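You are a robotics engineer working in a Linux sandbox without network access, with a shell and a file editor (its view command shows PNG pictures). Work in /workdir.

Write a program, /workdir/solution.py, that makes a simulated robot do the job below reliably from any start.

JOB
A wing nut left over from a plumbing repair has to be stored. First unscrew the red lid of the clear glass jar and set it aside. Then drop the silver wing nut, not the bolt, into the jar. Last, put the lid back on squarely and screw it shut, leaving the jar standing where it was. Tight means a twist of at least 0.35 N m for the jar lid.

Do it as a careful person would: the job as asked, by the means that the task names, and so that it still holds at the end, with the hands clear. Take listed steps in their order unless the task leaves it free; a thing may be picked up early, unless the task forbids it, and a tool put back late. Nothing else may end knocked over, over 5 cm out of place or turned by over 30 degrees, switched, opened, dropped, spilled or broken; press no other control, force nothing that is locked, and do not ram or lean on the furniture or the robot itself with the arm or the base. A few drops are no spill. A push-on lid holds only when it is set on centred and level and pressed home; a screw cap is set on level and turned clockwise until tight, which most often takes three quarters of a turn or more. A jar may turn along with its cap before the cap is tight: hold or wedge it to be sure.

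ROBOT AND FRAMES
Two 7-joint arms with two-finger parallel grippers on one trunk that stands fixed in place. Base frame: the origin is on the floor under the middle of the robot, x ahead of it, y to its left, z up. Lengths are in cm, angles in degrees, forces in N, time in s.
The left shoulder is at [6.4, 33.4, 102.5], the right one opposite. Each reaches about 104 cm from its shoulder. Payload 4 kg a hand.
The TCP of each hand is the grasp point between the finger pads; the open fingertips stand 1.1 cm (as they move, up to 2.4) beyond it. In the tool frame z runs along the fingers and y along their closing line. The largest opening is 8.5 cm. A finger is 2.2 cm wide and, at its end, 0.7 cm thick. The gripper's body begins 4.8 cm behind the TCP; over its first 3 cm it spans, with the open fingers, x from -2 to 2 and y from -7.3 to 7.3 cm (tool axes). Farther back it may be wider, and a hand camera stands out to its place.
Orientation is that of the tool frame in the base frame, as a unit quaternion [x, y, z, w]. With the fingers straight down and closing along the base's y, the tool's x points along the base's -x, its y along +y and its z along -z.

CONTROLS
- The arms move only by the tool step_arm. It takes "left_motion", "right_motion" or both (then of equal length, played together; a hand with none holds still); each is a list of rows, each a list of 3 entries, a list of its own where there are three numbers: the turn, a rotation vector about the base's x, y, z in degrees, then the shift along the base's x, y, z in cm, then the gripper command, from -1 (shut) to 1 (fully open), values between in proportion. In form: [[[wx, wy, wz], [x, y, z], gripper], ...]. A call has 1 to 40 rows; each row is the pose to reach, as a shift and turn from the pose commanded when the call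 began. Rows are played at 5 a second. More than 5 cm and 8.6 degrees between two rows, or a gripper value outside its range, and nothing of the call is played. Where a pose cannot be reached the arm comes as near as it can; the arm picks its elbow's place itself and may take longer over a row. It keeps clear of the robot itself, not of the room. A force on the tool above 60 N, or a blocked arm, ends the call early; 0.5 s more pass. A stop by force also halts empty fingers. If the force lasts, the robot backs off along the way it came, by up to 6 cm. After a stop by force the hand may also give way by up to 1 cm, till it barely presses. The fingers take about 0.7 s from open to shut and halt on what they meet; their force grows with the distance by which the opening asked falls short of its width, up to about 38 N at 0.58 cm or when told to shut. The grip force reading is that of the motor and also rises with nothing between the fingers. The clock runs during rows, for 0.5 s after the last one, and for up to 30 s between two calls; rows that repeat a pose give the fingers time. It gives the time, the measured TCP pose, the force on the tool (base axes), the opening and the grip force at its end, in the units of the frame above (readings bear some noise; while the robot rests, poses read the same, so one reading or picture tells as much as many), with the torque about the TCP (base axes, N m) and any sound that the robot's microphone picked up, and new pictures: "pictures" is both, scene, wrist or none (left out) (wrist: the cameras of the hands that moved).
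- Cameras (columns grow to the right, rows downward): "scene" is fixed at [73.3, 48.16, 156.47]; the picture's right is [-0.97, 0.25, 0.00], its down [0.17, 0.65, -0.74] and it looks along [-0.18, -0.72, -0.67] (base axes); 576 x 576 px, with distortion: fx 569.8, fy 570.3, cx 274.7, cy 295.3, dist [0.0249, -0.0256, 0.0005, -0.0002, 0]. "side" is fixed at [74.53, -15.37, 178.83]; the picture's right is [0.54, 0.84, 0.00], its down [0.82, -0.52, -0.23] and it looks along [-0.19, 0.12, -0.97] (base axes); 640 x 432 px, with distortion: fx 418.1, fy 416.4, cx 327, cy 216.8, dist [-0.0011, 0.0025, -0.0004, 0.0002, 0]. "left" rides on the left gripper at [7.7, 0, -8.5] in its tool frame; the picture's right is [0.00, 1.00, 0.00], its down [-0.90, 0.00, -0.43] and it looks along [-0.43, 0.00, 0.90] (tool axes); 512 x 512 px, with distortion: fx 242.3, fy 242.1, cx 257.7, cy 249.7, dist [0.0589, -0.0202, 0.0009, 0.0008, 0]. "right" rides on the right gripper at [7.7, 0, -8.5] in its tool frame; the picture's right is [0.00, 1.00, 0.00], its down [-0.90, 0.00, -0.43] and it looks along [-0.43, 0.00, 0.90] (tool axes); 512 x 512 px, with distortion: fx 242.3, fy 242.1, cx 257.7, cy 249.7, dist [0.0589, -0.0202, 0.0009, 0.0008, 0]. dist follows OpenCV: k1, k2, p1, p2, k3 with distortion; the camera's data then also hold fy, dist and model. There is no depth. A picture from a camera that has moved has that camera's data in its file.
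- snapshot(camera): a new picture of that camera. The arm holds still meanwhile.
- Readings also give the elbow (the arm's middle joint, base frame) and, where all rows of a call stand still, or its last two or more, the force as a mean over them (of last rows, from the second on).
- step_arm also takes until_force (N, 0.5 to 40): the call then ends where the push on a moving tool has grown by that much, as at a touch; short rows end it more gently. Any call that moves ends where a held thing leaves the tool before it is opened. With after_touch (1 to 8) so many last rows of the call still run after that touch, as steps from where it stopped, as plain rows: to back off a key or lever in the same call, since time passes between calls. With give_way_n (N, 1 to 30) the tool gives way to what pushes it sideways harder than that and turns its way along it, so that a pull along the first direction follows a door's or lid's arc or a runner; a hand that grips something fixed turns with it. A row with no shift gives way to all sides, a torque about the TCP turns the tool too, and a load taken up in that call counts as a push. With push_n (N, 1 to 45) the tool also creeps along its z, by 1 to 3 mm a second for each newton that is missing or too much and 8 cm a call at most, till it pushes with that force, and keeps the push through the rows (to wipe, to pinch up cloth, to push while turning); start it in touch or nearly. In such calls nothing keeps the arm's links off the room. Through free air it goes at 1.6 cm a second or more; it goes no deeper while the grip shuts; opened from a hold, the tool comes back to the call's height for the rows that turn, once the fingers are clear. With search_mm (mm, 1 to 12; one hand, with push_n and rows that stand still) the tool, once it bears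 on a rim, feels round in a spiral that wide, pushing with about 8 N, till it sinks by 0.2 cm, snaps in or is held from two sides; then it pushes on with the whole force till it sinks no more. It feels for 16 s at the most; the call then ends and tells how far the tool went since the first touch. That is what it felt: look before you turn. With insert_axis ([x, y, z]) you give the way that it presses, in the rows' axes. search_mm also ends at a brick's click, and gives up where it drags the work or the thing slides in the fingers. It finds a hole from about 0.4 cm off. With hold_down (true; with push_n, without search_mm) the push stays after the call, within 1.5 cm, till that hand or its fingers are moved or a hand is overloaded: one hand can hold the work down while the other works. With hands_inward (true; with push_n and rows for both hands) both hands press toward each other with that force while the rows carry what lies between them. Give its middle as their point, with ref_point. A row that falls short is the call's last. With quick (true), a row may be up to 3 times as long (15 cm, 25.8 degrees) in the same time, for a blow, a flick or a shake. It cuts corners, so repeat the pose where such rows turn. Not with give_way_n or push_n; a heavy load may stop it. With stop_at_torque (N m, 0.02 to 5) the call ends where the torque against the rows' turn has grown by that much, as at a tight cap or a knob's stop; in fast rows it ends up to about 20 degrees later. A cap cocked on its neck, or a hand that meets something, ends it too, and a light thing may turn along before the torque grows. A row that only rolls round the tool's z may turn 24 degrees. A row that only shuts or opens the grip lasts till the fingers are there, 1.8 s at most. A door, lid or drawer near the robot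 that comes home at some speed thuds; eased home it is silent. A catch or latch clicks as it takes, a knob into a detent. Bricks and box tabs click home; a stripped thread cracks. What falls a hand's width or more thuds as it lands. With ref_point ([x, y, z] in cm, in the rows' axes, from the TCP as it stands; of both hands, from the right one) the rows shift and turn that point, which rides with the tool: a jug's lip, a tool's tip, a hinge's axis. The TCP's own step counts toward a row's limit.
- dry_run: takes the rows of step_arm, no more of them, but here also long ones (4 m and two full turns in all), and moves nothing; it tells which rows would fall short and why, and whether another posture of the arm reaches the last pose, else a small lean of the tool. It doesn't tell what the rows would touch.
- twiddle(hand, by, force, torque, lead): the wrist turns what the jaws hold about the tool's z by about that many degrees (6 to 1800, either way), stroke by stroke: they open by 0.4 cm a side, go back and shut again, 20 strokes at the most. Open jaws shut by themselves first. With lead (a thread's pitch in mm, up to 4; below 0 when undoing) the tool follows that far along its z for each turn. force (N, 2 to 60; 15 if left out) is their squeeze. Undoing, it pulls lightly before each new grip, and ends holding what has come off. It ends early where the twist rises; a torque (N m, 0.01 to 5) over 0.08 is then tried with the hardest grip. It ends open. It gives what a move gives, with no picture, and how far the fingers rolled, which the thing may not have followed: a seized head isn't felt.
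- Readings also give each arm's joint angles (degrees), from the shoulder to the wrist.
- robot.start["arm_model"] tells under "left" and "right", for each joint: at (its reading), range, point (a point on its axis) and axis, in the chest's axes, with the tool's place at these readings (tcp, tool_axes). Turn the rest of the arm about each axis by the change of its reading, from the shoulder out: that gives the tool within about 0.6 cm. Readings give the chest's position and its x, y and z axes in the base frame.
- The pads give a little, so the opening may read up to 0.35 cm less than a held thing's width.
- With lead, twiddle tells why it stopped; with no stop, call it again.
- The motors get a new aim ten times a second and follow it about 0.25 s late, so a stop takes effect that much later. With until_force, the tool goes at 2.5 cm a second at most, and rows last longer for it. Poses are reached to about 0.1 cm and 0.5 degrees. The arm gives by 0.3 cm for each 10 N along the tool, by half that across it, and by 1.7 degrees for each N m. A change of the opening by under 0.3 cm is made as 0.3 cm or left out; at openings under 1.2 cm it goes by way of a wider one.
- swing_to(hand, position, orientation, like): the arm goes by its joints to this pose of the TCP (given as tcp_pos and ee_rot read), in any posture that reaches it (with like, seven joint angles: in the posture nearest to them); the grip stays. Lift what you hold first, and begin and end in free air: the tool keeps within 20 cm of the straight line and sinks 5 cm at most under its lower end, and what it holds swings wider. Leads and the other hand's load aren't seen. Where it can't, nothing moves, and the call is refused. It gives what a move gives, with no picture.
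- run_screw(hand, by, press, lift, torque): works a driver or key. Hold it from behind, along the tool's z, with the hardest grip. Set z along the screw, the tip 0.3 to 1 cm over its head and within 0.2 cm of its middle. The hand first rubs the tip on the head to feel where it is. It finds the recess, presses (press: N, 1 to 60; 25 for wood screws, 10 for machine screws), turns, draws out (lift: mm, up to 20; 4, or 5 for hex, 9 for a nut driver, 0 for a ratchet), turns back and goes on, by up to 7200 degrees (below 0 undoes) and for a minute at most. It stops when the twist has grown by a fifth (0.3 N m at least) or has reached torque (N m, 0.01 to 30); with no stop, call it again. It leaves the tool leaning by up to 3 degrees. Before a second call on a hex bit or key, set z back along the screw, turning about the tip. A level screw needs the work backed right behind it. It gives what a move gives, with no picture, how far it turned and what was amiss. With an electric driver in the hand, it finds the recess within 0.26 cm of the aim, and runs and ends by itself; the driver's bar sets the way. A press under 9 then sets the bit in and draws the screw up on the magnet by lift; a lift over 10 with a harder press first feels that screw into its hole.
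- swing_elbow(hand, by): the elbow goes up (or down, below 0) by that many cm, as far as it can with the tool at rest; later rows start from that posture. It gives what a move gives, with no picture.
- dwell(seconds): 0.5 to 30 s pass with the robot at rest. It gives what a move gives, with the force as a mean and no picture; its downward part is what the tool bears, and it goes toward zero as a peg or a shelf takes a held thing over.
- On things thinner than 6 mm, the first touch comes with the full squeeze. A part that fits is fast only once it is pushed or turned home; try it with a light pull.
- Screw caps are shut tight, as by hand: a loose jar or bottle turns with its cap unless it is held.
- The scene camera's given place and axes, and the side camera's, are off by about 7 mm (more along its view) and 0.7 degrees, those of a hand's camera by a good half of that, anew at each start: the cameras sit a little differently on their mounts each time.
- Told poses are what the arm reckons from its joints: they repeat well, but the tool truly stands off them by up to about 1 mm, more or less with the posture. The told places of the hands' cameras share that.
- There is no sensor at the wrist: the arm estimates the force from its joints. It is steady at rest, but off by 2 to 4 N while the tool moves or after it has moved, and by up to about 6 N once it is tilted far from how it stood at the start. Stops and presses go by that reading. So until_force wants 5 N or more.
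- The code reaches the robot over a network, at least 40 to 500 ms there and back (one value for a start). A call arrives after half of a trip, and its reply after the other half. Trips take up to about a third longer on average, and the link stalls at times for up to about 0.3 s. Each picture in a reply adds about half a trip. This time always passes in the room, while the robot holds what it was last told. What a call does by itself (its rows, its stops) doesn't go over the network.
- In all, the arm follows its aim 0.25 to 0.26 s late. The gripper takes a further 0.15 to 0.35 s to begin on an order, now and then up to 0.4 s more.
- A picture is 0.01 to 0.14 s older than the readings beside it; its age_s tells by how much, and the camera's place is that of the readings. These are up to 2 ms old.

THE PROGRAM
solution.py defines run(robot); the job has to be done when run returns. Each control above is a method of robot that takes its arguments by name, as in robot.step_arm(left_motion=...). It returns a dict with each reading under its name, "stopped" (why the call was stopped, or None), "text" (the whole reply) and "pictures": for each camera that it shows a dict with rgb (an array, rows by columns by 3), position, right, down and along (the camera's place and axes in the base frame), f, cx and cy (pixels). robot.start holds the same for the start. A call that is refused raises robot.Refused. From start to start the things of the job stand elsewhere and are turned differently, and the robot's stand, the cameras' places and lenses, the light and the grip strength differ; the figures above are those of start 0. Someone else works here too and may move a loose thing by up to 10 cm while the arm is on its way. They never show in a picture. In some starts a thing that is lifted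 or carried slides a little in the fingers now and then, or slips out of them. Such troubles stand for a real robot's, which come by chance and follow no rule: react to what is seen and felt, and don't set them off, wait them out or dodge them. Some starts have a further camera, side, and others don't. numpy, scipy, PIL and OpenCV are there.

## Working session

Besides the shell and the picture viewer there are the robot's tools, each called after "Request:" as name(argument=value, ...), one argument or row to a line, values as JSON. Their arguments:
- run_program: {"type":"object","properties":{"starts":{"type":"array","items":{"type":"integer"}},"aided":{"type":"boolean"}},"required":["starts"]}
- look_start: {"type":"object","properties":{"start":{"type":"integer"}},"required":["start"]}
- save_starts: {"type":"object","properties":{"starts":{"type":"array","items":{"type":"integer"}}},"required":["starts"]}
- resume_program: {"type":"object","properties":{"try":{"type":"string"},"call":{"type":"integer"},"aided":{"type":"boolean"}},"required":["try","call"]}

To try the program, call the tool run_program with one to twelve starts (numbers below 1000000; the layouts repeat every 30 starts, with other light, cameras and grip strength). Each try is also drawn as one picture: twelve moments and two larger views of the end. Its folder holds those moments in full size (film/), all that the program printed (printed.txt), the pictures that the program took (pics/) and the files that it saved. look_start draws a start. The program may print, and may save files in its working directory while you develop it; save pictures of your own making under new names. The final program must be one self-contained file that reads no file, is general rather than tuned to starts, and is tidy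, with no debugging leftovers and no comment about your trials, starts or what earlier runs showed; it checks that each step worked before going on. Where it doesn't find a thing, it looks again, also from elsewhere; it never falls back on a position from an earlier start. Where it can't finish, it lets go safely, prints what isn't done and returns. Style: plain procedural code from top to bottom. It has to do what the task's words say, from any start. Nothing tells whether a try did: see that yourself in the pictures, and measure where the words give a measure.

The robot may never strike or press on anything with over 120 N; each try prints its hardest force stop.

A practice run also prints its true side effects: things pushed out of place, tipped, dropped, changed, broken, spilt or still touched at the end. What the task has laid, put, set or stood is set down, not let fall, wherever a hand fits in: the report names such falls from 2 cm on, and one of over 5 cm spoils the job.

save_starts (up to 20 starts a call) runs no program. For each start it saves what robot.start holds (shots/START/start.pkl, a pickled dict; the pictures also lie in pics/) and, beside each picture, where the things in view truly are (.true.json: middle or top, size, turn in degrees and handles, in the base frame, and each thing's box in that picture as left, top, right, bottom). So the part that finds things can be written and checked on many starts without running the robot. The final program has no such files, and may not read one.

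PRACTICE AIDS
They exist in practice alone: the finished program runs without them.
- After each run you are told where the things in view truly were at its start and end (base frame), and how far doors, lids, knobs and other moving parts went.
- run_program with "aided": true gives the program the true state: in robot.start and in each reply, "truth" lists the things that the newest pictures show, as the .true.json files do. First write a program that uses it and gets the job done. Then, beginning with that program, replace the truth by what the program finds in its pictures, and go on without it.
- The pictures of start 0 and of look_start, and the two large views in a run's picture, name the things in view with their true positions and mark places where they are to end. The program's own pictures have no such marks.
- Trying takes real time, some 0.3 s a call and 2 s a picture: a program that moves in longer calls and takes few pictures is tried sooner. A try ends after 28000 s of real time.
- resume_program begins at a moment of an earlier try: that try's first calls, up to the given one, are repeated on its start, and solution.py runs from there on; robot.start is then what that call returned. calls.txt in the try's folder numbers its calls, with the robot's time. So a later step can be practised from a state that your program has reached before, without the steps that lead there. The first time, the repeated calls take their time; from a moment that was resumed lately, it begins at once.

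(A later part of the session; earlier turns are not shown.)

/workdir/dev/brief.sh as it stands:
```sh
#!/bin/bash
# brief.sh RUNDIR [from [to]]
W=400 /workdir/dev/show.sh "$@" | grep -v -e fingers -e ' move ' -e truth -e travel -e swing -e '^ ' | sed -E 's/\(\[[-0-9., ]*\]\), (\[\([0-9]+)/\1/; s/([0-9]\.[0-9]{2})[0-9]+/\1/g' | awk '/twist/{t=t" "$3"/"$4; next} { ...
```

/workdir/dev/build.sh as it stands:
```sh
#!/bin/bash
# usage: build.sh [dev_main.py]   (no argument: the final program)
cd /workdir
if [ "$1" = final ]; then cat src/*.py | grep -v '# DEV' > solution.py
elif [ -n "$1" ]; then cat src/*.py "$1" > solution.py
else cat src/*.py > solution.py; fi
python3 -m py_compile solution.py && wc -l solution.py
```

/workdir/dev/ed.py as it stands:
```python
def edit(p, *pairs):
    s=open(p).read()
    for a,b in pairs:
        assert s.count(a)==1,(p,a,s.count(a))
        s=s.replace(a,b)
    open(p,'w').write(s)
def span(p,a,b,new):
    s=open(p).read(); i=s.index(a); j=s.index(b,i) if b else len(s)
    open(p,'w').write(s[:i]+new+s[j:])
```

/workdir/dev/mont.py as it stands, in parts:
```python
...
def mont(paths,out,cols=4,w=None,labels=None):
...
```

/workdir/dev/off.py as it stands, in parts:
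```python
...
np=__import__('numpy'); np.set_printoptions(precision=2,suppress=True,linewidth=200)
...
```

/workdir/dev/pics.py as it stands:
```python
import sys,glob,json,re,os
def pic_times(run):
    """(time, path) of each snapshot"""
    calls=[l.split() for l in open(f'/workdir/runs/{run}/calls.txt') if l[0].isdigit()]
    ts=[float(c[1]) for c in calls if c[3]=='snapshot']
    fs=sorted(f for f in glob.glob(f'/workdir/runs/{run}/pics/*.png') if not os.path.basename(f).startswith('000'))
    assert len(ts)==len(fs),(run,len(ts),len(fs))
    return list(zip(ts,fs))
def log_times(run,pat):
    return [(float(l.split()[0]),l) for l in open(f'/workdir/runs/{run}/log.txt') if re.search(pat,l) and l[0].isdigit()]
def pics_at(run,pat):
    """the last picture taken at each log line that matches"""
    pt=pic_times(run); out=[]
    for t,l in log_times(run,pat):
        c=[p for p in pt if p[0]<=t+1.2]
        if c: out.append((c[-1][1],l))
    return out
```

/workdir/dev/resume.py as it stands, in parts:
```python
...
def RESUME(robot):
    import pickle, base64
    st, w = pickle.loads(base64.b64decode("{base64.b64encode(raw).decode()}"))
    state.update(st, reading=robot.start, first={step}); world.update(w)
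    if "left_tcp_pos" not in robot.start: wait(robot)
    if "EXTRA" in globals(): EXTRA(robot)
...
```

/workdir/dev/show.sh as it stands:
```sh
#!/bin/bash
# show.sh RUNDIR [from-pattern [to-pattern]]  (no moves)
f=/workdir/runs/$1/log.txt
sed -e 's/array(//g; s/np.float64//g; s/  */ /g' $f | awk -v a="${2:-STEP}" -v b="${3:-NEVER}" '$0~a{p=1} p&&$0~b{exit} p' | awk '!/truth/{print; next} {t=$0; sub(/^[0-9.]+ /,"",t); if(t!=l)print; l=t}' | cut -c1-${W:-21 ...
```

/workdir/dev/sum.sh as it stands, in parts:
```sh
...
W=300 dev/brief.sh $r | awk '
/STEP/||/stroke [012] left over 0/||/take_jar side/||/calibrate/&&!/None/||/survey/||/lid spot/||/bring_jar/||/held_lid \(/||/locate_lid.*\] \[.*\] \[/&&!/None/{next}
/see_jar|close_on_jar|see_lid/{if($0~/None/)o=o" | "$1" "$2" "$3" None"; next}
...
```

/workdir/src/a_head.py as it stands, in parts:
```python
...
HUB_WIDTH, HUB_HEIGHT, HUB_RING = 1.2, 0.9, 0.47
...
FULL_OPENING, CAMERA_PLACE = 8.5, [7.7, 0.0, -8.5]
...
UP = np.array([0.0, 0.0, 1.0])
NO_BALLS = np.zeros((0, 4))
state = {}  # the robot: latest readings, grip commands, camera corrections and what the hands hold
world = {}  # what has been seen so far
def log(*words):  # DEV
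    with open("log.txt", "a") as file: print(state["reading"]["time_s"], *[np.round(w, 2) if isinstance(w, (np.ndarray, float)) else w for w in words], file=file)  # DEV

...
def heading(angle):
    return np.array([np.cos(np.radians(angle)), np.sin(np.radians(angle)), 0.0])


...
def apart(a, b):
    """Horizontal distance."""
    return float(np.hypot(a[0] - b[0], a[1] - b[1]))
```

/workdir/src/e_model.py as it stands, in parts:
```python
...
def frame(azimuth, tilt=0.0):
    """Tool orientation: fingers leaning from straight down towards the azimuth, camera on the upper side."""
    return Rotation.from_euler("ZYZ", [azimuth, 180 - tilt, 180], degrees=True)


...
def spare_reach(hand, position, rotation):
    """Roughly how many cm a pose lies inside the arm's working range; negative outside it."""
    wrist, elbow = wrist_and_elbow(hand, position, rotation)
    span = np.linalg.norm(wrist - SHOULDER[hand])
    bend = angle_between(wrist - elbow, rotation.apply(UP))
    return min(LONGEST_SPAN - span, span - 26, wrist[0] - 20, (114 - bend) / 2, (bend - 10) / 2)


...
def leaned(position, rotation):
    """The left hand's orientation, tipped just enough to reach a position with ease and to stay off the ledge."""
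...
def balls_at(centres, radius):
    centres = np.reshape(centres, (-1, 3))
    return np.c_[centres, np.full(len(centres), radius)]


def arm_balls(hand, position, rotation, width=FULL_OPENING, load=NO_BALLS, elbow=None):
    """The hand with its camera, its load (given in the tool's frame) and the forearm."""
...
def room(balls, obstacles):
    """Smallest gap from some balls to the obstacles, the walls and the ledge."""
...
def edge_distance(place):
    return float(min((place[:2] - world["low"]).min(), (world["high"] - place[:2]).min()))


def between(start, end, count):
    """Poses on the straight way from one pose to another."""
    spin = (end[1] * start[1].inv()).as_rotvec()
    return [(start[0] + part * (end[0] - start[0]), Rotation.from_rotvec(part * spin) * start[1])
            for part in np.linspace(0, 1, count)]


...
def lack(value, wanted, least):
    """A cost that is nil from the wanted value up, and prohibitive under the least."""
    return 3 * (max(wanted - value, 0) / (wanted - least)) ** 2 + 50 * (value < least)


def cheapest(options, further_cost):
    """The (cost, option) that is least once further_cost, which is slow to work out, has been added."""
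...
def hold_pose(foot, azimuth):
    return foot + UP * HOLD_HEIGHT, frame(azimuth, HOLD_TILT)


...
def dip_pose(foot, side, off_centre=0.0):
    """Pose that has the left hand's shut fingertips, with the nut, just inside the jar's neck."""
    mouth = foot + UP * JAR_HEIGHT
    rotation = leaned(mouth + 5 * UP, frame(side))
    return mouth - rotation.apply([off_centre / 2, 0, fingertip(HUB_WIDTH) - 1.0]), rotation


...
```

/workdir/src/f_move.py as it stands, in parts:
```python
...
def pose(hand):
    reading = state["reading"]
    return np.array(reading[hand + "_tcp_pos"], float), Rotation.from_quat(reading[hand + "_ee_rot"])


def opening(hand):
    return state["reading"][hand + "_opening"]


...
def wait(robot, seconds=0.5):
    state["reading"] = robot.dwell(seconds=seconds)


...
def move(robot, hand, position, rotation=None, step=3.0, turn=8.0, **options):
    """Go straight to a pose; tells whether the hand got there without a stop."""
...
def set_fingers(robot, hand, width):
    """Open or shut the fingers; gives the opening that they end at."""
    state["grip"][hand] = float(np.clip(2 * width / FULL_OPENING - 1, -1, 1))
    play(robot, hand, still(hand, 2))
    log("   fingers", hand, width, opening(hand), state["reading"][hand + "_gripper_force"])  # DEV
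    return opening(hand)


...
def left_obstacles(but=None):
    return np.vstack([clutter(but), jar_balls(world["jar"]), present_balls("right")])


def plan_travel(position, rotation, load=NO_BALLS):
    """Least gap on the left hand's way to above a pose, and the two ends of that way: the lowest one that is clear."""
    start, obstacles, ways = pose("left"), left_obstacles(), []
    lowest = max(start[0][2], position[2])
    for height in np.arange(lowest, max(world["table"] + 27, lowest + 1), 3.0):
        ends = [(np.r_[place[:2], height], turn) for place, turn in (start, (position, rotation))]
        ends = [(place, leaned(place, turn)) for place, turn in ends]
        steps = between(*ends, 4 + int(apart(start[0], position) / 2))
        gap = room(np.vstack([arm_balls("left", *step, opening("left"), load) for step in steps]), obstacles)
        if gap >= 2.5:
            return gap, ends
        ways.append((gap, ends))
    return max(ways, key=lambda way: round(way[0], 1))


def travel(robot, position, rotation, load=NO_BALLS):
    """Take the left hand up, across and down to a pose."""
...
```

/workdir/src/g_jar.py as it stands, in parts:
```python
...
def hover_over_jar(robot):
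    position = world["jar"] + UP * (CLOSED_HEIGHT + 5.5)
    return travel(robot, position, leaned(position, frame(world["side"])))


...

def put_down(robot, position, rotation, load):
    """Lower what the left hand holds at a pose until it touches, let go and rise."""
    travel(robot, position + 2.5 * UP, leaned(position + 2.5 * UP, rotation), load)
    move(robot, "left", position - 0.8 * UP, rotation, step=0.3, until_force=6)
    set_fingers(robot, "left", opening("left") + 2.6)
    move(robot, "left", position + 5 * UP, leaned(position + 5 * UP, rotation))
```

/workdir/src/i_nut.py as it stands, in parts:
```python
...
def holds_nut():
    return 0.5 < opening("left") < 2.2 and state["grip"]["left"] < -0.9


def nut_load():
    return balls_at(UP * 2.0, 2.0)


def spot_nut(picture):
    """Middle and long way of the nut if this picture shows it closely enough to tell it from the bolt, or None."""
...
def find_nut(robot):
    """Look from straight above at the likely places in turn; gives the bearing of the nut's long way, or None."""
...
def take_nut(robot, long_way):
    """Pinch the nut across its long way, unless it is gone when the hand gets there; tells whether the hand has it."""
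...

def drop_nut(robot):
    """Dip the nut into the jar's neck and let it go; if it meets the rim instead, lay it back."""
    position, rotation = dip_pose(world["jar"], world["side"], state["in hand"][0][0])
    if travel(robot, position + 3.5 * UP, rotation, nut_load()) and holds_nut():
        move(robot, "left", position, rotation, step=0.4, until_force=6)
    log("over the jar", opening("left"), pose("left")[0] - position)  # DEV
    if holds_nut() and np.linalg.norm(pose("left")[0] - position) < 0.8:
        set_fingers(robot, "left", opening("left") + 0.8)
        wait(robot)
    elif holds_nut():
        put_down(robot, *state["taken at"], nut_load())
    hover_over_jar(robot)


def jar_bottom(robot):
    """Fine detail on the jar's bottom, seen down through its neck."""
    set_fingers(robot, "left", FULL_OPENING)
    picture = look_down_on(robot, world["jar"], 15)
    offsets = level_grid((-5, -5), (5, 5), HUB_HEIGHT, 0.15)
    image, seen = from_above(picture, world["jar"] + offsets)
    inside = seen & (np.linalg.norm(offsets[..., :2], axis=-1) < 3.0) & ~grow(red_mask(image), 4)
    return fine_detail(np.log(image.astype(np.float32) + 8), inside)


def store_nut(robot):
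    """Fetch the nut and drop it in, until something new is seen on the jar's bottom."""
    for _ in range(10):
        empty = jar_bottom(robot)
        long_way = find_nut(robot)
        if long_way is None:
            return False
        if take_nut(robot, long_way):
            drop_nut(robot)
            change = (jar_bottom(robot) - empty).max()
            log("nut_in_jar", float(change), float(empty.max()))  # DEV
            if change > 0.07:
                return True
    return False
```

```bash
cd /workdir; python3 - <<'E'
exec(open('dev/ed.py').read())
span('src/i_nut.py','def drop_nut(','def jar_bottom(','''def drop_nut(robot):
    """Dip the nut into the jar's neck and let it go, or lay it back if it meets the rim; tells whether it was let go."""
    position, rotation = dip_pose(world["jar"], world["side"], state["in hand"][0][0])
    if travel(robot, position + 3.5 * UP, rotation, nut_load()) and holds_nut():
        move(robot, "left", position, rotation, step=0.4, until_force=6)
    log("over the jar", opening("left"), pose("left")[0] - position)  # DEV
    inside = holds_nut() and np.linalg.norm(pose("left")[0] - position) < 0.8
    if inside:
        set_fingers(robot, "left", opening("left") + 0.8)
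        wait(robot)
    elif holds_nut():
        put_down(robot, *state["taken at"], nut_load())
    hover_over_jar(robot)
    return inside


''')
span('src/i_nut.py','def store_nut(',None,'''def store_nut(robot):
    """Fetch the nut and drop it in. It is in once something new shows on the jar's bottom, or else once it has been
    let go inside the neck and is nowhere to be found on the top."""
    dropped = False
    for _ in range(10):
        empty = jar_bottom(robot)
        long_way = find_nut(robot)
        if long_way is None:
            return dropped
        if take_nut(robot, long_way):
            dropped = drop_nut(robot)
            change = (jar_bottom(robot) - empty).max()
            log("nut_in_jar", float(change), float(empty.max()))  # DEV
            if state.pop("force unseen", False): change = 0  # DEV
            if change > 0.07:
                return True
    return False


''')
E
cat > dev/m_unseen.py <<'E'


def HOOK(robot, index):
    if index == 4: state["force unseen"] = True
E
dev/build.sh dev/m_unseen.py; grep -hi -o "crack[a-z ]*\|thud[a-z ]*\|click[a-z ]*\|sound[^']*\|heard[^']*" runs/02[678]*/log.txt | cut -c1-60 | sort | uniq -c | sort -rn | head; grep -h "nut_in_jar" runs/028_start49/log.txt; python3 - <<'E'
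import sys; sys.path.insert(0,'/workdir/dev')
from pics import *; from mont import mont
fs=[pics_at(r,'nut_in_jar')[-1][0] for r in ('028_start49','027_start72','027_start78','026_start65')]
from PIL import Image; import numpy as np
mont([np.array(Image.open(f).convert('RGB'))[130:400,120:390] for f in fs],'/tmp/m.png',4,300)
E
```

```text
1520 solution.py
      2 heard: thud
232.2 nut_in_jar 0.12 0.14
```

View /tmp/m.png

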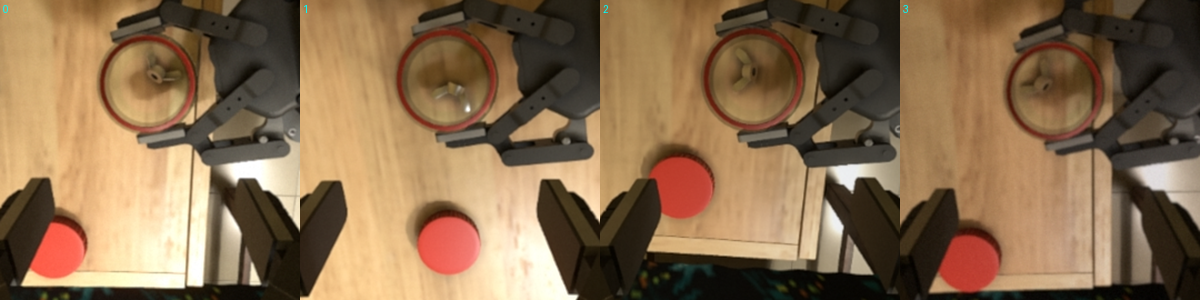

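Request:
run_program(
  starts=[48,37],
  aided=true,
)

```text
start 48: the program ran to its end; ended at 493 s after 319 calls; force stops 0; side effects: none; picture: runs/029_start48/film.png
truly, at the start (base frame, cm): glass jar middle [81.0, -16.4, 84.9], turned -111.0 degrees; wing nut middle [89.2, 12.0, 81.0], turned -70.0 degrees; parts jar top [81.0, -16.4, 80.4], turned -111.0 degrees
truly, at the end (base frame, cm): glass jar middle [81.2, -16.0, 84.9], turned -104.0 degrees; wing nut middle [79.9, -16.0, 81.4], turned 6.0 degrees; parts jar top [81.2, -16.0, 80.4], turned -104.0 degrees; jar lid middle [81.2, -16.0, 89.4], turned 20.0 degrees; hand brush middle [78.7, -30.0, 83.9], turned -5.0 degrees; bolt middle [93.8, 14.0, 80.9], turned -90.0 degrees
truly, parts that move: left low cupboard door turns from 0 (shut) to 108 (open) degrees: 0 at the start, 0 to 0 on the way, 0 at the end; tube light switch rocker turns from -7 (shut) to 7 (open) degrees: 7 at the start, 7 to 7 on the way, 7 at the end
Done: the nut is in the jar, and the jar is shut and in its place.

start 37: the program ran to its end; ended at 332 s after 248 calls; force stops 0; side effects: wing nut on the floor; picture: runs/029_start37/film.png
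truly, at the start (base frame, cm): glass jar middle [72.8, 2.4, 84.9], turned 139.0 degrees; wing nut middle [77.7, 12.4, 81.0], turned -156.0 degrees; parts jar top [72.8, 2.4, 80.4], turned 139.0 degrees
truly, at the end (base frame, cm): glass jar middle [72.8, 2.7, 84.9], turned 148.0 degrees; wing nut middle [82.7, 36.6, 0.5], turned 149.0 degrees; parts jar top [72.8, 2.7, 80.4], turned 148.0 degrees; jar lid middle [66.0, -2.0, 80.7], turned 40.0 degrees; bolt middle [85.7, 9.0, 80.9], turned -90.0 degrees; hand brush middle [78.7, -35.0, 83.9], turned -5.0 degrees
truly, parts that move: left low cupboard door turns from 0 (shut) to 108 (open) degrees: 0 at the start, 0 to 0 on the way, 0 at the end
Not done: drop the nut into the jar; screw the lid back on; stand the jar where it was
```

```bash
cd /workdir; dev/sum.sh 029; grep -c "no view" runs/029*/log.txt
```

```text
== 029_start37 Not done: drop the nut into the jar; scr
 W2.84 feel90.12 f+ R p0.0 f+ f+ R p1.44 LOST in0.02 f- f- f- f- f- f- f- f- f- f- f- f- f- f- f- f- f- f- f- f- f- f- f- f- f- f- f-
186.4 move left [65.39 12.11 97.72] miss [ 6.34 -3.95 0.04] J [ 24 54 11 34 -8 84 -19] stopped in row 1 (left hand): the held thing left the tool; the commanded pose is now the measured one 
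== 029_start48 Done: the nut is in the jar, and the jar
 W2.1 feel90.1 f+ R p1.25 in0.32 f- f- f- f- f- f- f- f- f- f- f- f- f- f- f- f- f- f- f- f- f- f- f- f- f- f- f- R W2.44 R C 60 [-0.01 -0.04 0.83] S [-0.05 -0.03 -0.03] feel90.39 s2:17 tw0.65/-0.32 s3:87 tw0.72/-0.62 feel90.1
parts at the end [2, 3]
runs/029_start37/log.txt:0
runs/029_start48/log.txt:0
```

```bash
cd /workdir; W=260 dev/show.sh 029_start37 | awk '$1>150 && $1<197' | sed -E 's/F \[.*op /op/; s/J \[[^]]*\]//; s/\(.jar[^)]*\), //; s/, \(.lid[^)]*\)//' | cut -c1-150; grep -B4 "held thing left" runs/0{18,2[0-9]}*/log.txt | grep -e pinched -e "held thing" -e "fingers" | sed -E 's/F \[.*op /op/; s/J \[.*row/row/; s/\(.*//; s/ +/ /g; s/runs.//; s/.log.txt//' | cut -c1-130
```

```text
151.0 move left [77.77 12.46 86.72] miss [-0.08 -0.02 -0.02] op4.52  
151.0 truth left [('nut', [73.5, 7.9, 81.0], -158.0, 0)]
151.0 hover True
152.0 move left [77.77 12.46 85.22] miss [ 0.08 -0.01 0.1 ] op4.52  
154.0 move left [77.77 12.46 82.72] miss [ 0.01 -0.03 -0.13] op4.52  
155.5 fingers left 0 0.0 29.0
156.9 move left [77.77 12.46 85.72] miss [ 0. 0.02 -0.1 ] op0.0  
156.9 pinched 0.0
158.8 fingers left 8.5 8.52 0.1
158.8 travel gap 3.61 height 98.02
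160.4 move left [77.78 12.46 98.02] miss [-0.08 0.06 -0.09] op8.52  
163.2 move left [64.41 17.25 98.02] miss [ 0.08 -0.05 0.11] op8.52  
164.1 move left [64.41 17.25 95.02] miss [ 0.03 0. -0.06] op8.52  
164.1 truth left [('nut', [72.9, 7.3, 81.0], -159.0, 0)]
164.1 travel gap 3.57 height 97.96
165.1 move left [64.44 17.25 97.96] miss [-0.04 0.01 0.08] op8.52  
167.6 move left [74.59 13.41 97.96] miss [-0.06 0.06 -0.06] op8.52  
168.7 move left [74.59 13.41 91.02] miss [ 0.03 -0. 0.01] op8.52  
168.7 find_nut [77.84 12.46 80.92] ([73.09043299, 7.36181715, 80.9200624 ]), (21.0)) (0.89, 0.36) () [([74., 7.]), 0.66), ([86., 9.]), 0.17)]
168.7 travel gap 4.15 height 94.03
169.6 move left [74.62 13.41 94.03] miss [ 0.04 -0.04 -0.07] op8.52  
170.9 move left [69.94 8.59 94.03] miss [-0.01 -0. 0.12] op8.52  
171.9 move left [69.94 8.59 91.02] miss [-0.03 -0.08 -0.05] op8.52  
171.9 find_nut [73.09 7.36 80.92] ([73.04043299, 7.41181715, 80.9200624 ]), (21.0)) (1.15, 0.54) () [([74., 7.]), 1.02), ([86., 9.]), 0.19)]
171.9 reach_for [73.04 7.41 80.92] 21.0 1.59 ((-1.3046000149920332), 5) []
173.6 fingers left 4.5 4.52 0.1
173.6 travel gap 3.34 height 94.0
174.4 move left [69.94 8.55 94. ] miss [-0.02 0.04 0. ] op4.52  
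175.8 move left [73.01 7.41 94. ] miss [-0.03 -0.06 0.07] op4.52  
176.9 move left [73.01 7.41 86.66] miss [ 0.04 -0. -0.03] op4.52  
176.9 hover True
178.7 move left [73.01 7.41 85.16] miss [ 0.07 -0. 0.13] op4.52  
180.6 move left [73.01 7.41 82.66] miss [-0.03 0.07 -0.19] op4.52  
182.9 fingers left 0 1.44 35.9
184.3 move left [73.01 7.41 85.66] miss [-0.02 -0.01 -0.05] op1.44  
184.3 pinched 1.44
184.3 travel gap 2.5 height 97.72
185.8 move left [72.99 7.4 97.72] miss [-0.06 0.07 -0.09] op1.24  
186.4 move left [65.39 12.11 97.72] miss [ 6.34 -3.95 0.04] op0.0  stopped in row 1 (left hand): the held thing left the tool; the commanded pose is n
186.4 over the jar 0.0 [ 6.34 -3.95 6.54]
186.4 travel gap 3.75 height 97.76
187.6 move left [65.33 12.09 97.76] miss [-0. 0.02 0.05] op0.0  ['heard: thud']
188.3 move left [65.33 12.09 95.62] miss [-0.08 -0.02 -0.01] op0.0  
190.3 fingers left 8.5 8.52 0.0
190.3 travel gap 2.59 height 98.59
191.1 move left [65.3 12.06 98.59] miss [-0.01 -0.02 -0.06] op8.52  
194.0 move left [64.41 17.25 98.59] miss [-0. 0.04 0.08] op8.52  
195.0 move left [64.41 17.25 95.02] miss [-0.01 -0.06 -0.02] op8.52  
195.0 truth left [('nut', [82.7, 36.6, 0.5], 149.0, 114)]
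195.0 nut_in_jar 0.02 0.13
196.0 fingers left 8.5 8.52 0.1
196.8 move left [64.41 17.25 95.02] miss [ 0.05 0.06 -0.03] op8.52  
026_start66-184.2 fingers left 0 1.24 38.7
026_start66:185.6 move left [83.17 21.35 86.02] miss [0.06 0. 0.08] op0.0 row 4 
026_start71-171.1 fingers left 0 1.28 30.6
026_start71-172.3 pinched 1.28
026_start71:174.1 move left [72.53 5.2 97.66] miss [-0.05 -0.05 0.12] op0.0 row 4 
028_start33-197.8 pinched 1.39
028_start33:200.9 move left [58.44 -8.58 97.77] miss [ 2.93 13.2 0.04] op0.0 row 4 
028_start33-230.7 fingers left 0 1.25 35.5
028_start33:232.5 move left [62.02 7.95 85.62] miss [-0.01 0.01 0.04] op0.0 row 4 
029_start37-184.3 pinched 1.44
029_start37:186.4 move left [65.39 12.11 97.72] miss [ 6.34 -3.95 0.04] op0.0 row 1 
```

```bash
cd /workdir; for r in $(grep -l "held thing left" runs/*/log.txt); do echo "== $r"; grep -A400 -B6 "held thing left" $r | grep -e "held thing left" -e "find_nut.*array(\[[0-9]*\.[0-9][0-9]" -e "fingers left 0" | sed -E 's/F \[.*op /op/; s/J \[.*row/row/; s/\(left hand.*//;s/\(right hand.*//; s/np.float64//g; s/array//g; s/([0-9]\.[0-9])[0-9]+/\1/g; s/ +/ /g' | cut -c1-90 | head -4; done 2>/dev/null | head -70
```

```text
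== runs/015_start9/log.txt
201.5 fingers left 0 1.2 32.7
204.8 move left [85.6 0.7 97.7] miss [-0.0 0.0 0.1] op0.0 row 4 
== runs/016_start17/log.txt
185.9 fingers left 0 1.4 42.0
188.8 move left [ 66.7 -11.6 97.7] miss [0. 0.0 0.0] op0.0 row 4 
222.2 fingers left 0 1.2 41.7
261.6 fingers left 0 6.0 41.3
== runs/016_start19/log.txt
191.0 fingers left 0 1.2 34.7
192.5 move left [66.7 12.9 85.7] miss [-0.0 -0.0 -0.0] op0.0 row 4 
215.8 fingers left 0 1.2 34.7
261.8 fingers left 0 6.0 35.0
== runs/017_start36/log.txt
29.7 fingers left 0 1.4 42.5
32.1 move left [82.6 20.7 90.7] miss [-0.0 0.0 -0.0] op0.0 row 2 
51.7 fingers left 0 1.4 42.9
53.0 move left [82.7 20.8 85.9] miss [ 0.0 0.0 -0.0] op0.0 row 3 
== runs/017_start37/log.txt
80.0 fingers left 0 0.8 35.9
83.5 move left [ 82.2 -13.4 90.9] miss [-6.5 0.8 0.0] op0.0 row 4 
102.0 fingers left 0 0.8 35.5
129.1 fingers left 0 0.8 36.1
== runs/017_start43/log.txt
32.6 fingers left 0 1.2 41.8
35.7 move left [67.8 13.8 91.6 ] miss [0.0 0.0 0.0] op0.0 row 2 
60.2 fingers left 0 1.2 41.6
86.7 fingers left 0 0.8 41.5
== runs/017_start44/log.txt
131.2 fingers left 0 0.8 35.8
136.1 move left [81.8 7.3 89.2] miss [-0. 0.0 0.0] op0.0 row 7 
== runs/026_start66/log.txt
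184.2 fingers left 0 1.2 38.7
185.6 move left [83.1 21.3 86.0] miss [0.0 0. 0.0] op0.0 row 4 
195.1 find_nut [83.5 21.2 80.9] (([83.8, 21.1, 80.9]), (162.0)) (1.2, 0.4) () [(([84., 21.
216.1 find_nut [83.8 21.1 80.9] (([83.7, 21.1, 80.9]), (162.0)) (1.3, 0.4) () [(([87., 19.
== runs/026_start71/log.txt
171.1 fingers left 0 1.2 30.6
174.1 move left [72.5 5.2 97.6] miss [-0.0 -0.0 0.1] op0.0 row 4 
193.9 find_nut [72.7 5.3 80.8] (([71.2, 7.5 , 80.8]), -177.7) (0.3, -0.1) (6.4, (4.2), Fal
195.6 find_nut [71.2 7.5 80.8] (([71.1, 7.5, 80.8]), -179.8) (0.2, 0.0) (6.3, (4.0), False
== runs/028_start33/log.txt
196.3 fingers left 0 1.3 35.8
200.9 move left [58.4 -8.5 97.7] miss [ 2.9 13.2 0.0] op0.0 row 4 
219.2 find_nut [63.1 12.7 80.9] (([62.0, 7.9, 80.9 ]), (24.0)) (1.0, 0.2) () [(([63., 8.])
220.7 find_nut [62.0 8. 80.9] (([62.0, 7.9, 80.9 ]), (24.0)) (1.2, 0.4) () [(([63., 8.]), 
== runs/029_start37/log.txt
182.9 fingers left 0 1.4 35.9
186.4 move left [65.3 12.1 97.7] miss [ 6.3 -3.9 0.0] op0.0 row 1 
```

```bash
cd /workdir; awk '$2>178 && $2<189' runs/029_start37/calls.txt | cut -c1-100; cat dev/resume.py; grep "held thing" runs/029_start37/log.txt | cut -c150-500; ls runs/029_start37/film
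```

```text
124 178.7 s step_arm
125 180.6 s step_arm
126 182.9 s step_arm
127 184.3 s step_arm
128 185.8 s step_arm
129 186.4 s step_arm
130 187.6 s step_arm
131 188.3 s step_arm
# usage: resume.py RUN STEP [extra.py]   builds solution.py so that it goes on from that step of that run
import sys, pickle, base64, glob, os, numpy as np
run, step = sys.argv[1], int(sys.argv[2])
raw = open(f'/workdir/runs/{run}/step{step}.pkl', 'rb').read()
st, w = pickle.loads(raw)
calls = [l.split() for l in open(f'/workdir/runs/{run}/calls.txt') if l[0].isdigit()]
t = st['reading']
n = min(calls, key=lambda c: abs(float(c[1]) - t))
src = ''.join(open(f).read() for f in sorted(glob.glob('/workdir/src/*.py')))
src += f'''

def RESUME(robot):
    import pickle, base64
    st, w = pickle.loads(base64.b64decode("{base64.b64encode(raw).decode()}"))
    state.update(st, reading=robot.start, first={step}); world.update(w)
    if "left_tcp_pos" not in robot.start: wait(robot)
    if "EXTRA" in globals(): EXTRA(robot)
'''
if len(sys.argv) > 3: src += '\n' + open(sys.argv[3]).read()
open('/workdir/solution.py', 'w').write(src)
compile(src, 's', 'exec')
print('time', t, 'call', n)
 1 (left hand): the held thing left the tool; the commanded pose is now the measured one ['heard: thud', 'stopped in row 1 (left hand): the held thing left the tool; the commanded pose is now the measured one']
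00_0s.png
01_25s.png
02_49s.png
03_66s.png
04_83s.png
05_113s.png
06_135s.png
07_170s.png
08_199s.png
09_235s.png
10_292s.png
11_332s.png
```

```bash
cd /workdir; cat > dev/x_slip.py <<'E'
def nut_truth(robot, cam="left"):
    shot = robot.snapshot(camera=cam)
    t = [t for t in shot.get("truth", []) if t["name"] == "wing nut"]
    return np.array(t[0]["centre"]) if t else None

def run(robot):
    state.update(reading=robot.start, grip={"left": -1.0, "right": -1.0}, holding=True)
    RESUME(robot)
    state["grip"]["left"] = -1.0
    print("op", opening("left"))
    move(robot, "left", np.array([72.99, 7.4, 97.72]))
    print(state["reading"]["time_s"], opening("left"), state["reading"]["stopped"], nut_truth(robot))
    move(robot, "left", np.array([65.39, 12.11, 97.72]), frame(15))
    print(state["reading"]["time_s"], opening("left"), state["reading"]["stopped"], nut_truth(robot))
    rng = np.random.default_rng(0)
    for k in range(24):
        if not holds_nut():
            set_fingers(robot, "left", FULL_OPENING)
            way = find_nut(robot)
            if way is None: print("lost"); return
            if not take_nut(robot, way): continue
        h = (97.7, 94.7)[k % 2]
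        p = np.array([76.0, -3.0, h]); travel(robot, p, leaned(p, frame(-20)), nut_load())
        if not holds_nut(): print("slipped"); continue
        a = nut_truth(robot)
        set_fingers(robot, "left", 3.0); wait(robot); set_fingers(robot, "left", 8.5)
        b = nut_truth(robot)
        if b is None: b = nut_truth(robot, "scene")
        print(h, a, b, None if a is None or b is None else round(apart(a, b), 1))
        if b is not None: world["nut"] = np.r_[b[:2], 80.9]
E
python3 dev/resume.py 029_start37 4 dev/x_slip.py
```

```text
time 136.7 call ['87', '136.7', 's', 'dwell']
```

Request:
resume_program(
  try="029_start37",
  call=127,
  aided=true,
)

```text
start 37: the program ran to its end; ended at 729 s after 497 calls; force stops 0; side effects: parts jar is still touched; picture: runs/030_start37/film.png
truly, at the start (base frame, cm): glass jar middle [72.8, 2.4, 84.9], turned 139.0 degrees; wing nut middle [77.7, 12.4, 81.0], turned -156.0 degrees; parts jar top [72.8, 2.4, 80.4], turned 139.0 degrees
truly, at the end (base frame, cm): glass jar middle [65.2, 12.0, 84.9], turned 143.0 degrees; wing nut middle [72.7, -3.0, 80.6], turned -145.0 degrees; parts jar top [65.2, 12.0, 80.4], turned 143.0 degrees; jar lid middle [64.7, -0.9, 80.7], turned 31.0 degrees; bolt middle [85.7, 9.0, 80.9], turned -90.0 degrees; hand brush middle [78.7, -35.0, 83.9], turned -5.0 degrees; left low cupboard door middle [59.6, 1.4, 44.1], turned to 0.0 degrees (shut 0.0, open 108.0)
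truly, parts that move: left low cupboard door turns from 0 (shut) to 108 (open) degrees: 0 at the start, 0 to 0 on the way, 0 at the end
op 1.44
186.2 1.28 None [72.8  7.5 95.2]
188.6 1.24 None [65.2 11.9 95.7]
97.7 [76.5 -3.3 96.1] [81.4 -1.6 81.1] 5.2
94.7 [75.8 -2.8 93.2] [81.6 -1.2 80.5] 6.0
97.7 [76.  -2.5 95.7] [75.3  5.1 80.5] 7.6
94.7 [76.3 -2.6 92.3] [76.1 -1.7 80.5] 0.9
97.7 [76.1 -2.6 95.3] [71.6 -3.  80.5] 4.5
94.7 [76.  -3.7 92.4] [71.7 -2.5 80.5] 4.5
97.7 [76.2 -2.7 95.1] [78.5  2.  80.5] 5.2
94.7 [76.1 -2.6 92.7] [79.6 -2.9 80.5] 3.5
97.7 [76.4 -2.7 95.5] [71.7 -2.7 80.5] 4.7
94.7 [75.9 -3.6 92.3] [75.8 -9.  80.5] 5.4
97.7 [75.7 -3.6 95.6] [72.4 -1.5 80.6] 3.9
94.7 [76.3 -2.7 92.3] [76.6 -1.7 80.5] 1.0
97.7 [76.2 -2.7 95.6] [71.6 -2.5 80.5] 4.6
97.7 [76.  -3.7 95.3] [76.2 -4.4 80.5] 0.7
94.7 [76.2 -2.5 92.3] [73.4  1.2 80.5] 4.6
97.7 [76.3 -2.8 95.4] [77.8  0.2 80.5] 3.4
slipped
97.7 [75.7 -3.  96. ] [82.  -8.  80.6] 8.0
94.7 [75.9 -2.6 92.6] [68.9 -5.  81. ] 7.4
97.7 [76.5 -3.4 95.9] [83.2 -2.2 80.5] 6.8
94.7 [75.6 -3.5 92.4] [71.7 -2.2 80.5] 4.1
97.7 [76.  -3.7 95.3] [72.6  0.  80.5] 5.0
94.7 [76.4 -2.7 92.2] [72.7 -3.  80.6] 3.7
```

```bash
cd /workdir; python3 - <<'E'
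exec(open('dev/ed.py').read())
edit('src/i_nut.py',
('''def drop_nut(robot):''','''def carry_to_jar(robot):
    """Keep the nut low over the top until it is beside the jar and well in from the edges, so that it can't fall far."""
    start, obstacles = pose("left"), left_obstacles()
    level = np.r_[world["jar"][:2], start[0][2]]
    places = [level + radius * heading(angle) for radius in (8, 11, 14) for angle in range(0, 360, 15)]
    options = []
    for place in [start[0]] + places:
        cost = lack(edge_distance(place), 15, 0) + apart(place, level) / 20 + apart(place, start[0]) / 40
        for rotation in (leaned(place, start[1]), leaned(place, frame(world["side"]))):
            options.append((cost + lack(spare_reach("left", place, rotation), 1, 0), (place, rotation)))

    def crowding(*end):
        way = np.vstack([arm_balls("left", *step, HUB_WIDTH) for step in between(start, end, 15)[1:]])
        return lack(room(way, obstacles), 1.5, 0.3)

    cost, end = cheapest(options, crowding)
    log("carry_to_jar", cost, start[0], end and end[0], edge_distance(start[0]), end and edge_distance(end[0]), world["jar"])  # DEV
    if cost < 50:
        move(robot, "left", *end)


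def drop_nut(robot):'''),
('''    if travel(robot, position + 3.5 * UP, rotation, nut_load()) and holds_nut():''',
'''    carry_to_jar(robot)
    if holds_nut() and travel(robot, position + 3.5 * UP, rotation) and holds_nut():'''),
('''        put_down(robot, *state["taken at"], nut_load())''','''        put_down(robot, *state["taken at"])'''),
('''def nut_load():
    return balls_at(UP * 2.0, 2.0)


''',''))
edit('src/g_jar.py',('def put_down(robot, position, rotation, load):','def put_down(robot, position, rotation, load=NO_BALLS):'))
edit('src/f_move.py',('max(world["table"] + 27, lowest + 1), 3.0)','max(world["table"] + 27, lowest + 1), 2.0)'))
E
cat > dev/t13.py <<'E'
exec(open('/workdir/dev/off.py').read())
from pics import *
rng=np.random.default_rng(0)
def move(robot,hand,p,r): pass
def log(*a): print(*[np.round(x,1) if isinstance(x,(np.ndarray,float)) else x for x in a[1:]])
for run in [os.path.basename(d) for d in sorted(glob.glob('/workdir/runs/02[678]_*'))][:26]:
    s,w=pickle.load(open(f'/workdir/runs/{run}/step5.pkl','rb')); s4,w4=pickle.load(open(f'/workdir/runs/{run}/step4.pkl','rb'))
    state.update(s); world.update(w)
    p,r=s['taken at']; hp,hr=hold_pose(world['jar'],world['side'])
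    state['reading']={'left_tcp_pos':p+3*UP,'left_ee_rot':r.as_quat(),'right_tcp_pos':hp,'right_ee_rot':hr.as_quat(),'right_opening':7.1,'left_opening':1.3,'right_elbow':None}
    t=time.time(); print(run[4:],end=' '); carry_to_jar(None)
print(time.time()-t)
E
python3 dev/t13.py
```

```text
start60 0.7 [ 68.8 -12.6  86. ] [73.3 -6.3 86. ] 9.9 14.4 [65.5  1.5 80.1]
start61 0.7 [77.9  5.3 85.9] [72.9  4.5 85.9] 13.4 14.1 [65.2 12.2 80. ]
start62 0.7 [63.9 16.3 85.8] [72.2  9.  85.8] 5.4 13.6 [66.5  3.4 80.1]
start63 0.6 [56.1  5.9 85.7] [62.8 -0.5 85.7] 8.4 15.1 [58.8 -7.4 80. ]
start64 1.1 [62.9 -9.8 85.8] [68.3 -5.9 85.8] 9.6 15.0 [62.8  3.6 80. ]
start65 0.6 [67.4  6.8 85.8] [71.1  1.  85.8] 9.6 13.3 [64.2 -3.  80.1]
start66 0.7 [83.4 21.2 86. ] [74.4 11.7 86. ] 6.5 16.1 [68.8  6.  80.1]
start67 0.7 [77.4 12.4 85.9] [71.   3.  85.9] 6.0 13.1 [64.1 -1.  80.1]
start68 1.0 [74.2 -5.9 86. ] [76.7  5.2 86. ] 10.5 12.0 [68.9 13.  80.1]
start69 0.8 [85.8  0.9 85.9] [70.1 -0.4 85.9] 8.8 17.4 [62.3 -2.5 80. ]
start70 0.7 [86.3  0.8 85.9] [73.1  0.1 85.9] 14.3 14.5 [65.1  0.1 80. ]
start71 0.5 [71.1  7.6 85.7] [70.6  9.9 85.7] 12.9 12.4 [64.9 15.6 80. ]
start36 0.7 [82.9 20.9 85.9] [75.7 10.1 85.9] 7.3 18.1 [68.7  6.1 80.1]
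start39 0.8 [85.9  0.7 85.8] [71.2 -1.1 85.8] 9.8 17.4 [63.2 -1.1 80. ]
start40 0.8 [86.6  0.8 85.8] [76.4  2.4 85.8] 14.1 15.7 [68.7 10.2 80.1]
start72 0.8 [77.   6.9 85.8] [64.3 -1.1 85.8] 4.0 16.6 [57.4 -5.1 80. ]
start73 0.6 [68.  13.8 85.7] [73.4  6.5 85.7] 8.3 13.8 [66.5  2.5 80.1]
start74 0.7 [70.9 12.6 85.5] [71.6  4.4 85.5] 9.9 13.5 [64.7  0.4 80. ]
start75 0.8 [58.3 14.9 85.6] [70.5  3.8 85.6] 2.4 13.5 [63.6 -0.2 80.1]
start76 0.5 [75.2 -0.4 85.8] [71.2 -1.2 85.8] 20.3 17.7 [63.2 -1.2 80. ]
start77 0.6 [71.2 -5.6 85.9] [73.1 -3.7 85.9] 12.3 14.2 [65.4  4.1 80.1]
start78 0.8 [88.7 12.2 85.8] [74.1  7.1 85.8] 10.5 15.4 [66.4  5.  80. ]
start79 0.9 [64.2 20.2 85.5] [72.3  8.1 85.5] 2.7 14.5 [64.5  0.4 80. ]
start96 0.7 [82.7 20.9 85.8] [75.5 10.  85.8] 7.3 18.2 [68.6  6.  80. ]
start30 1.0 [ 69.  -12.9  85.8] [71.2 -1.3 85.8] 11.2 13.4 [64.2 10.8 80. ]
start31 0.8 [78.2  5.4 85.8] [76.8  4.7 85.8] 12.8 13.5 [64.7 11.7 80.1]
0.04035758972167969
```

```bash
cd /workdir; dev/build.sh; sed -i 's#/STEP/||#/STEP/||/carry_to_jar 0/||/carry_to_jar 1\\./||#' dev/sum.sh
```

```text
1534 solution.py
```

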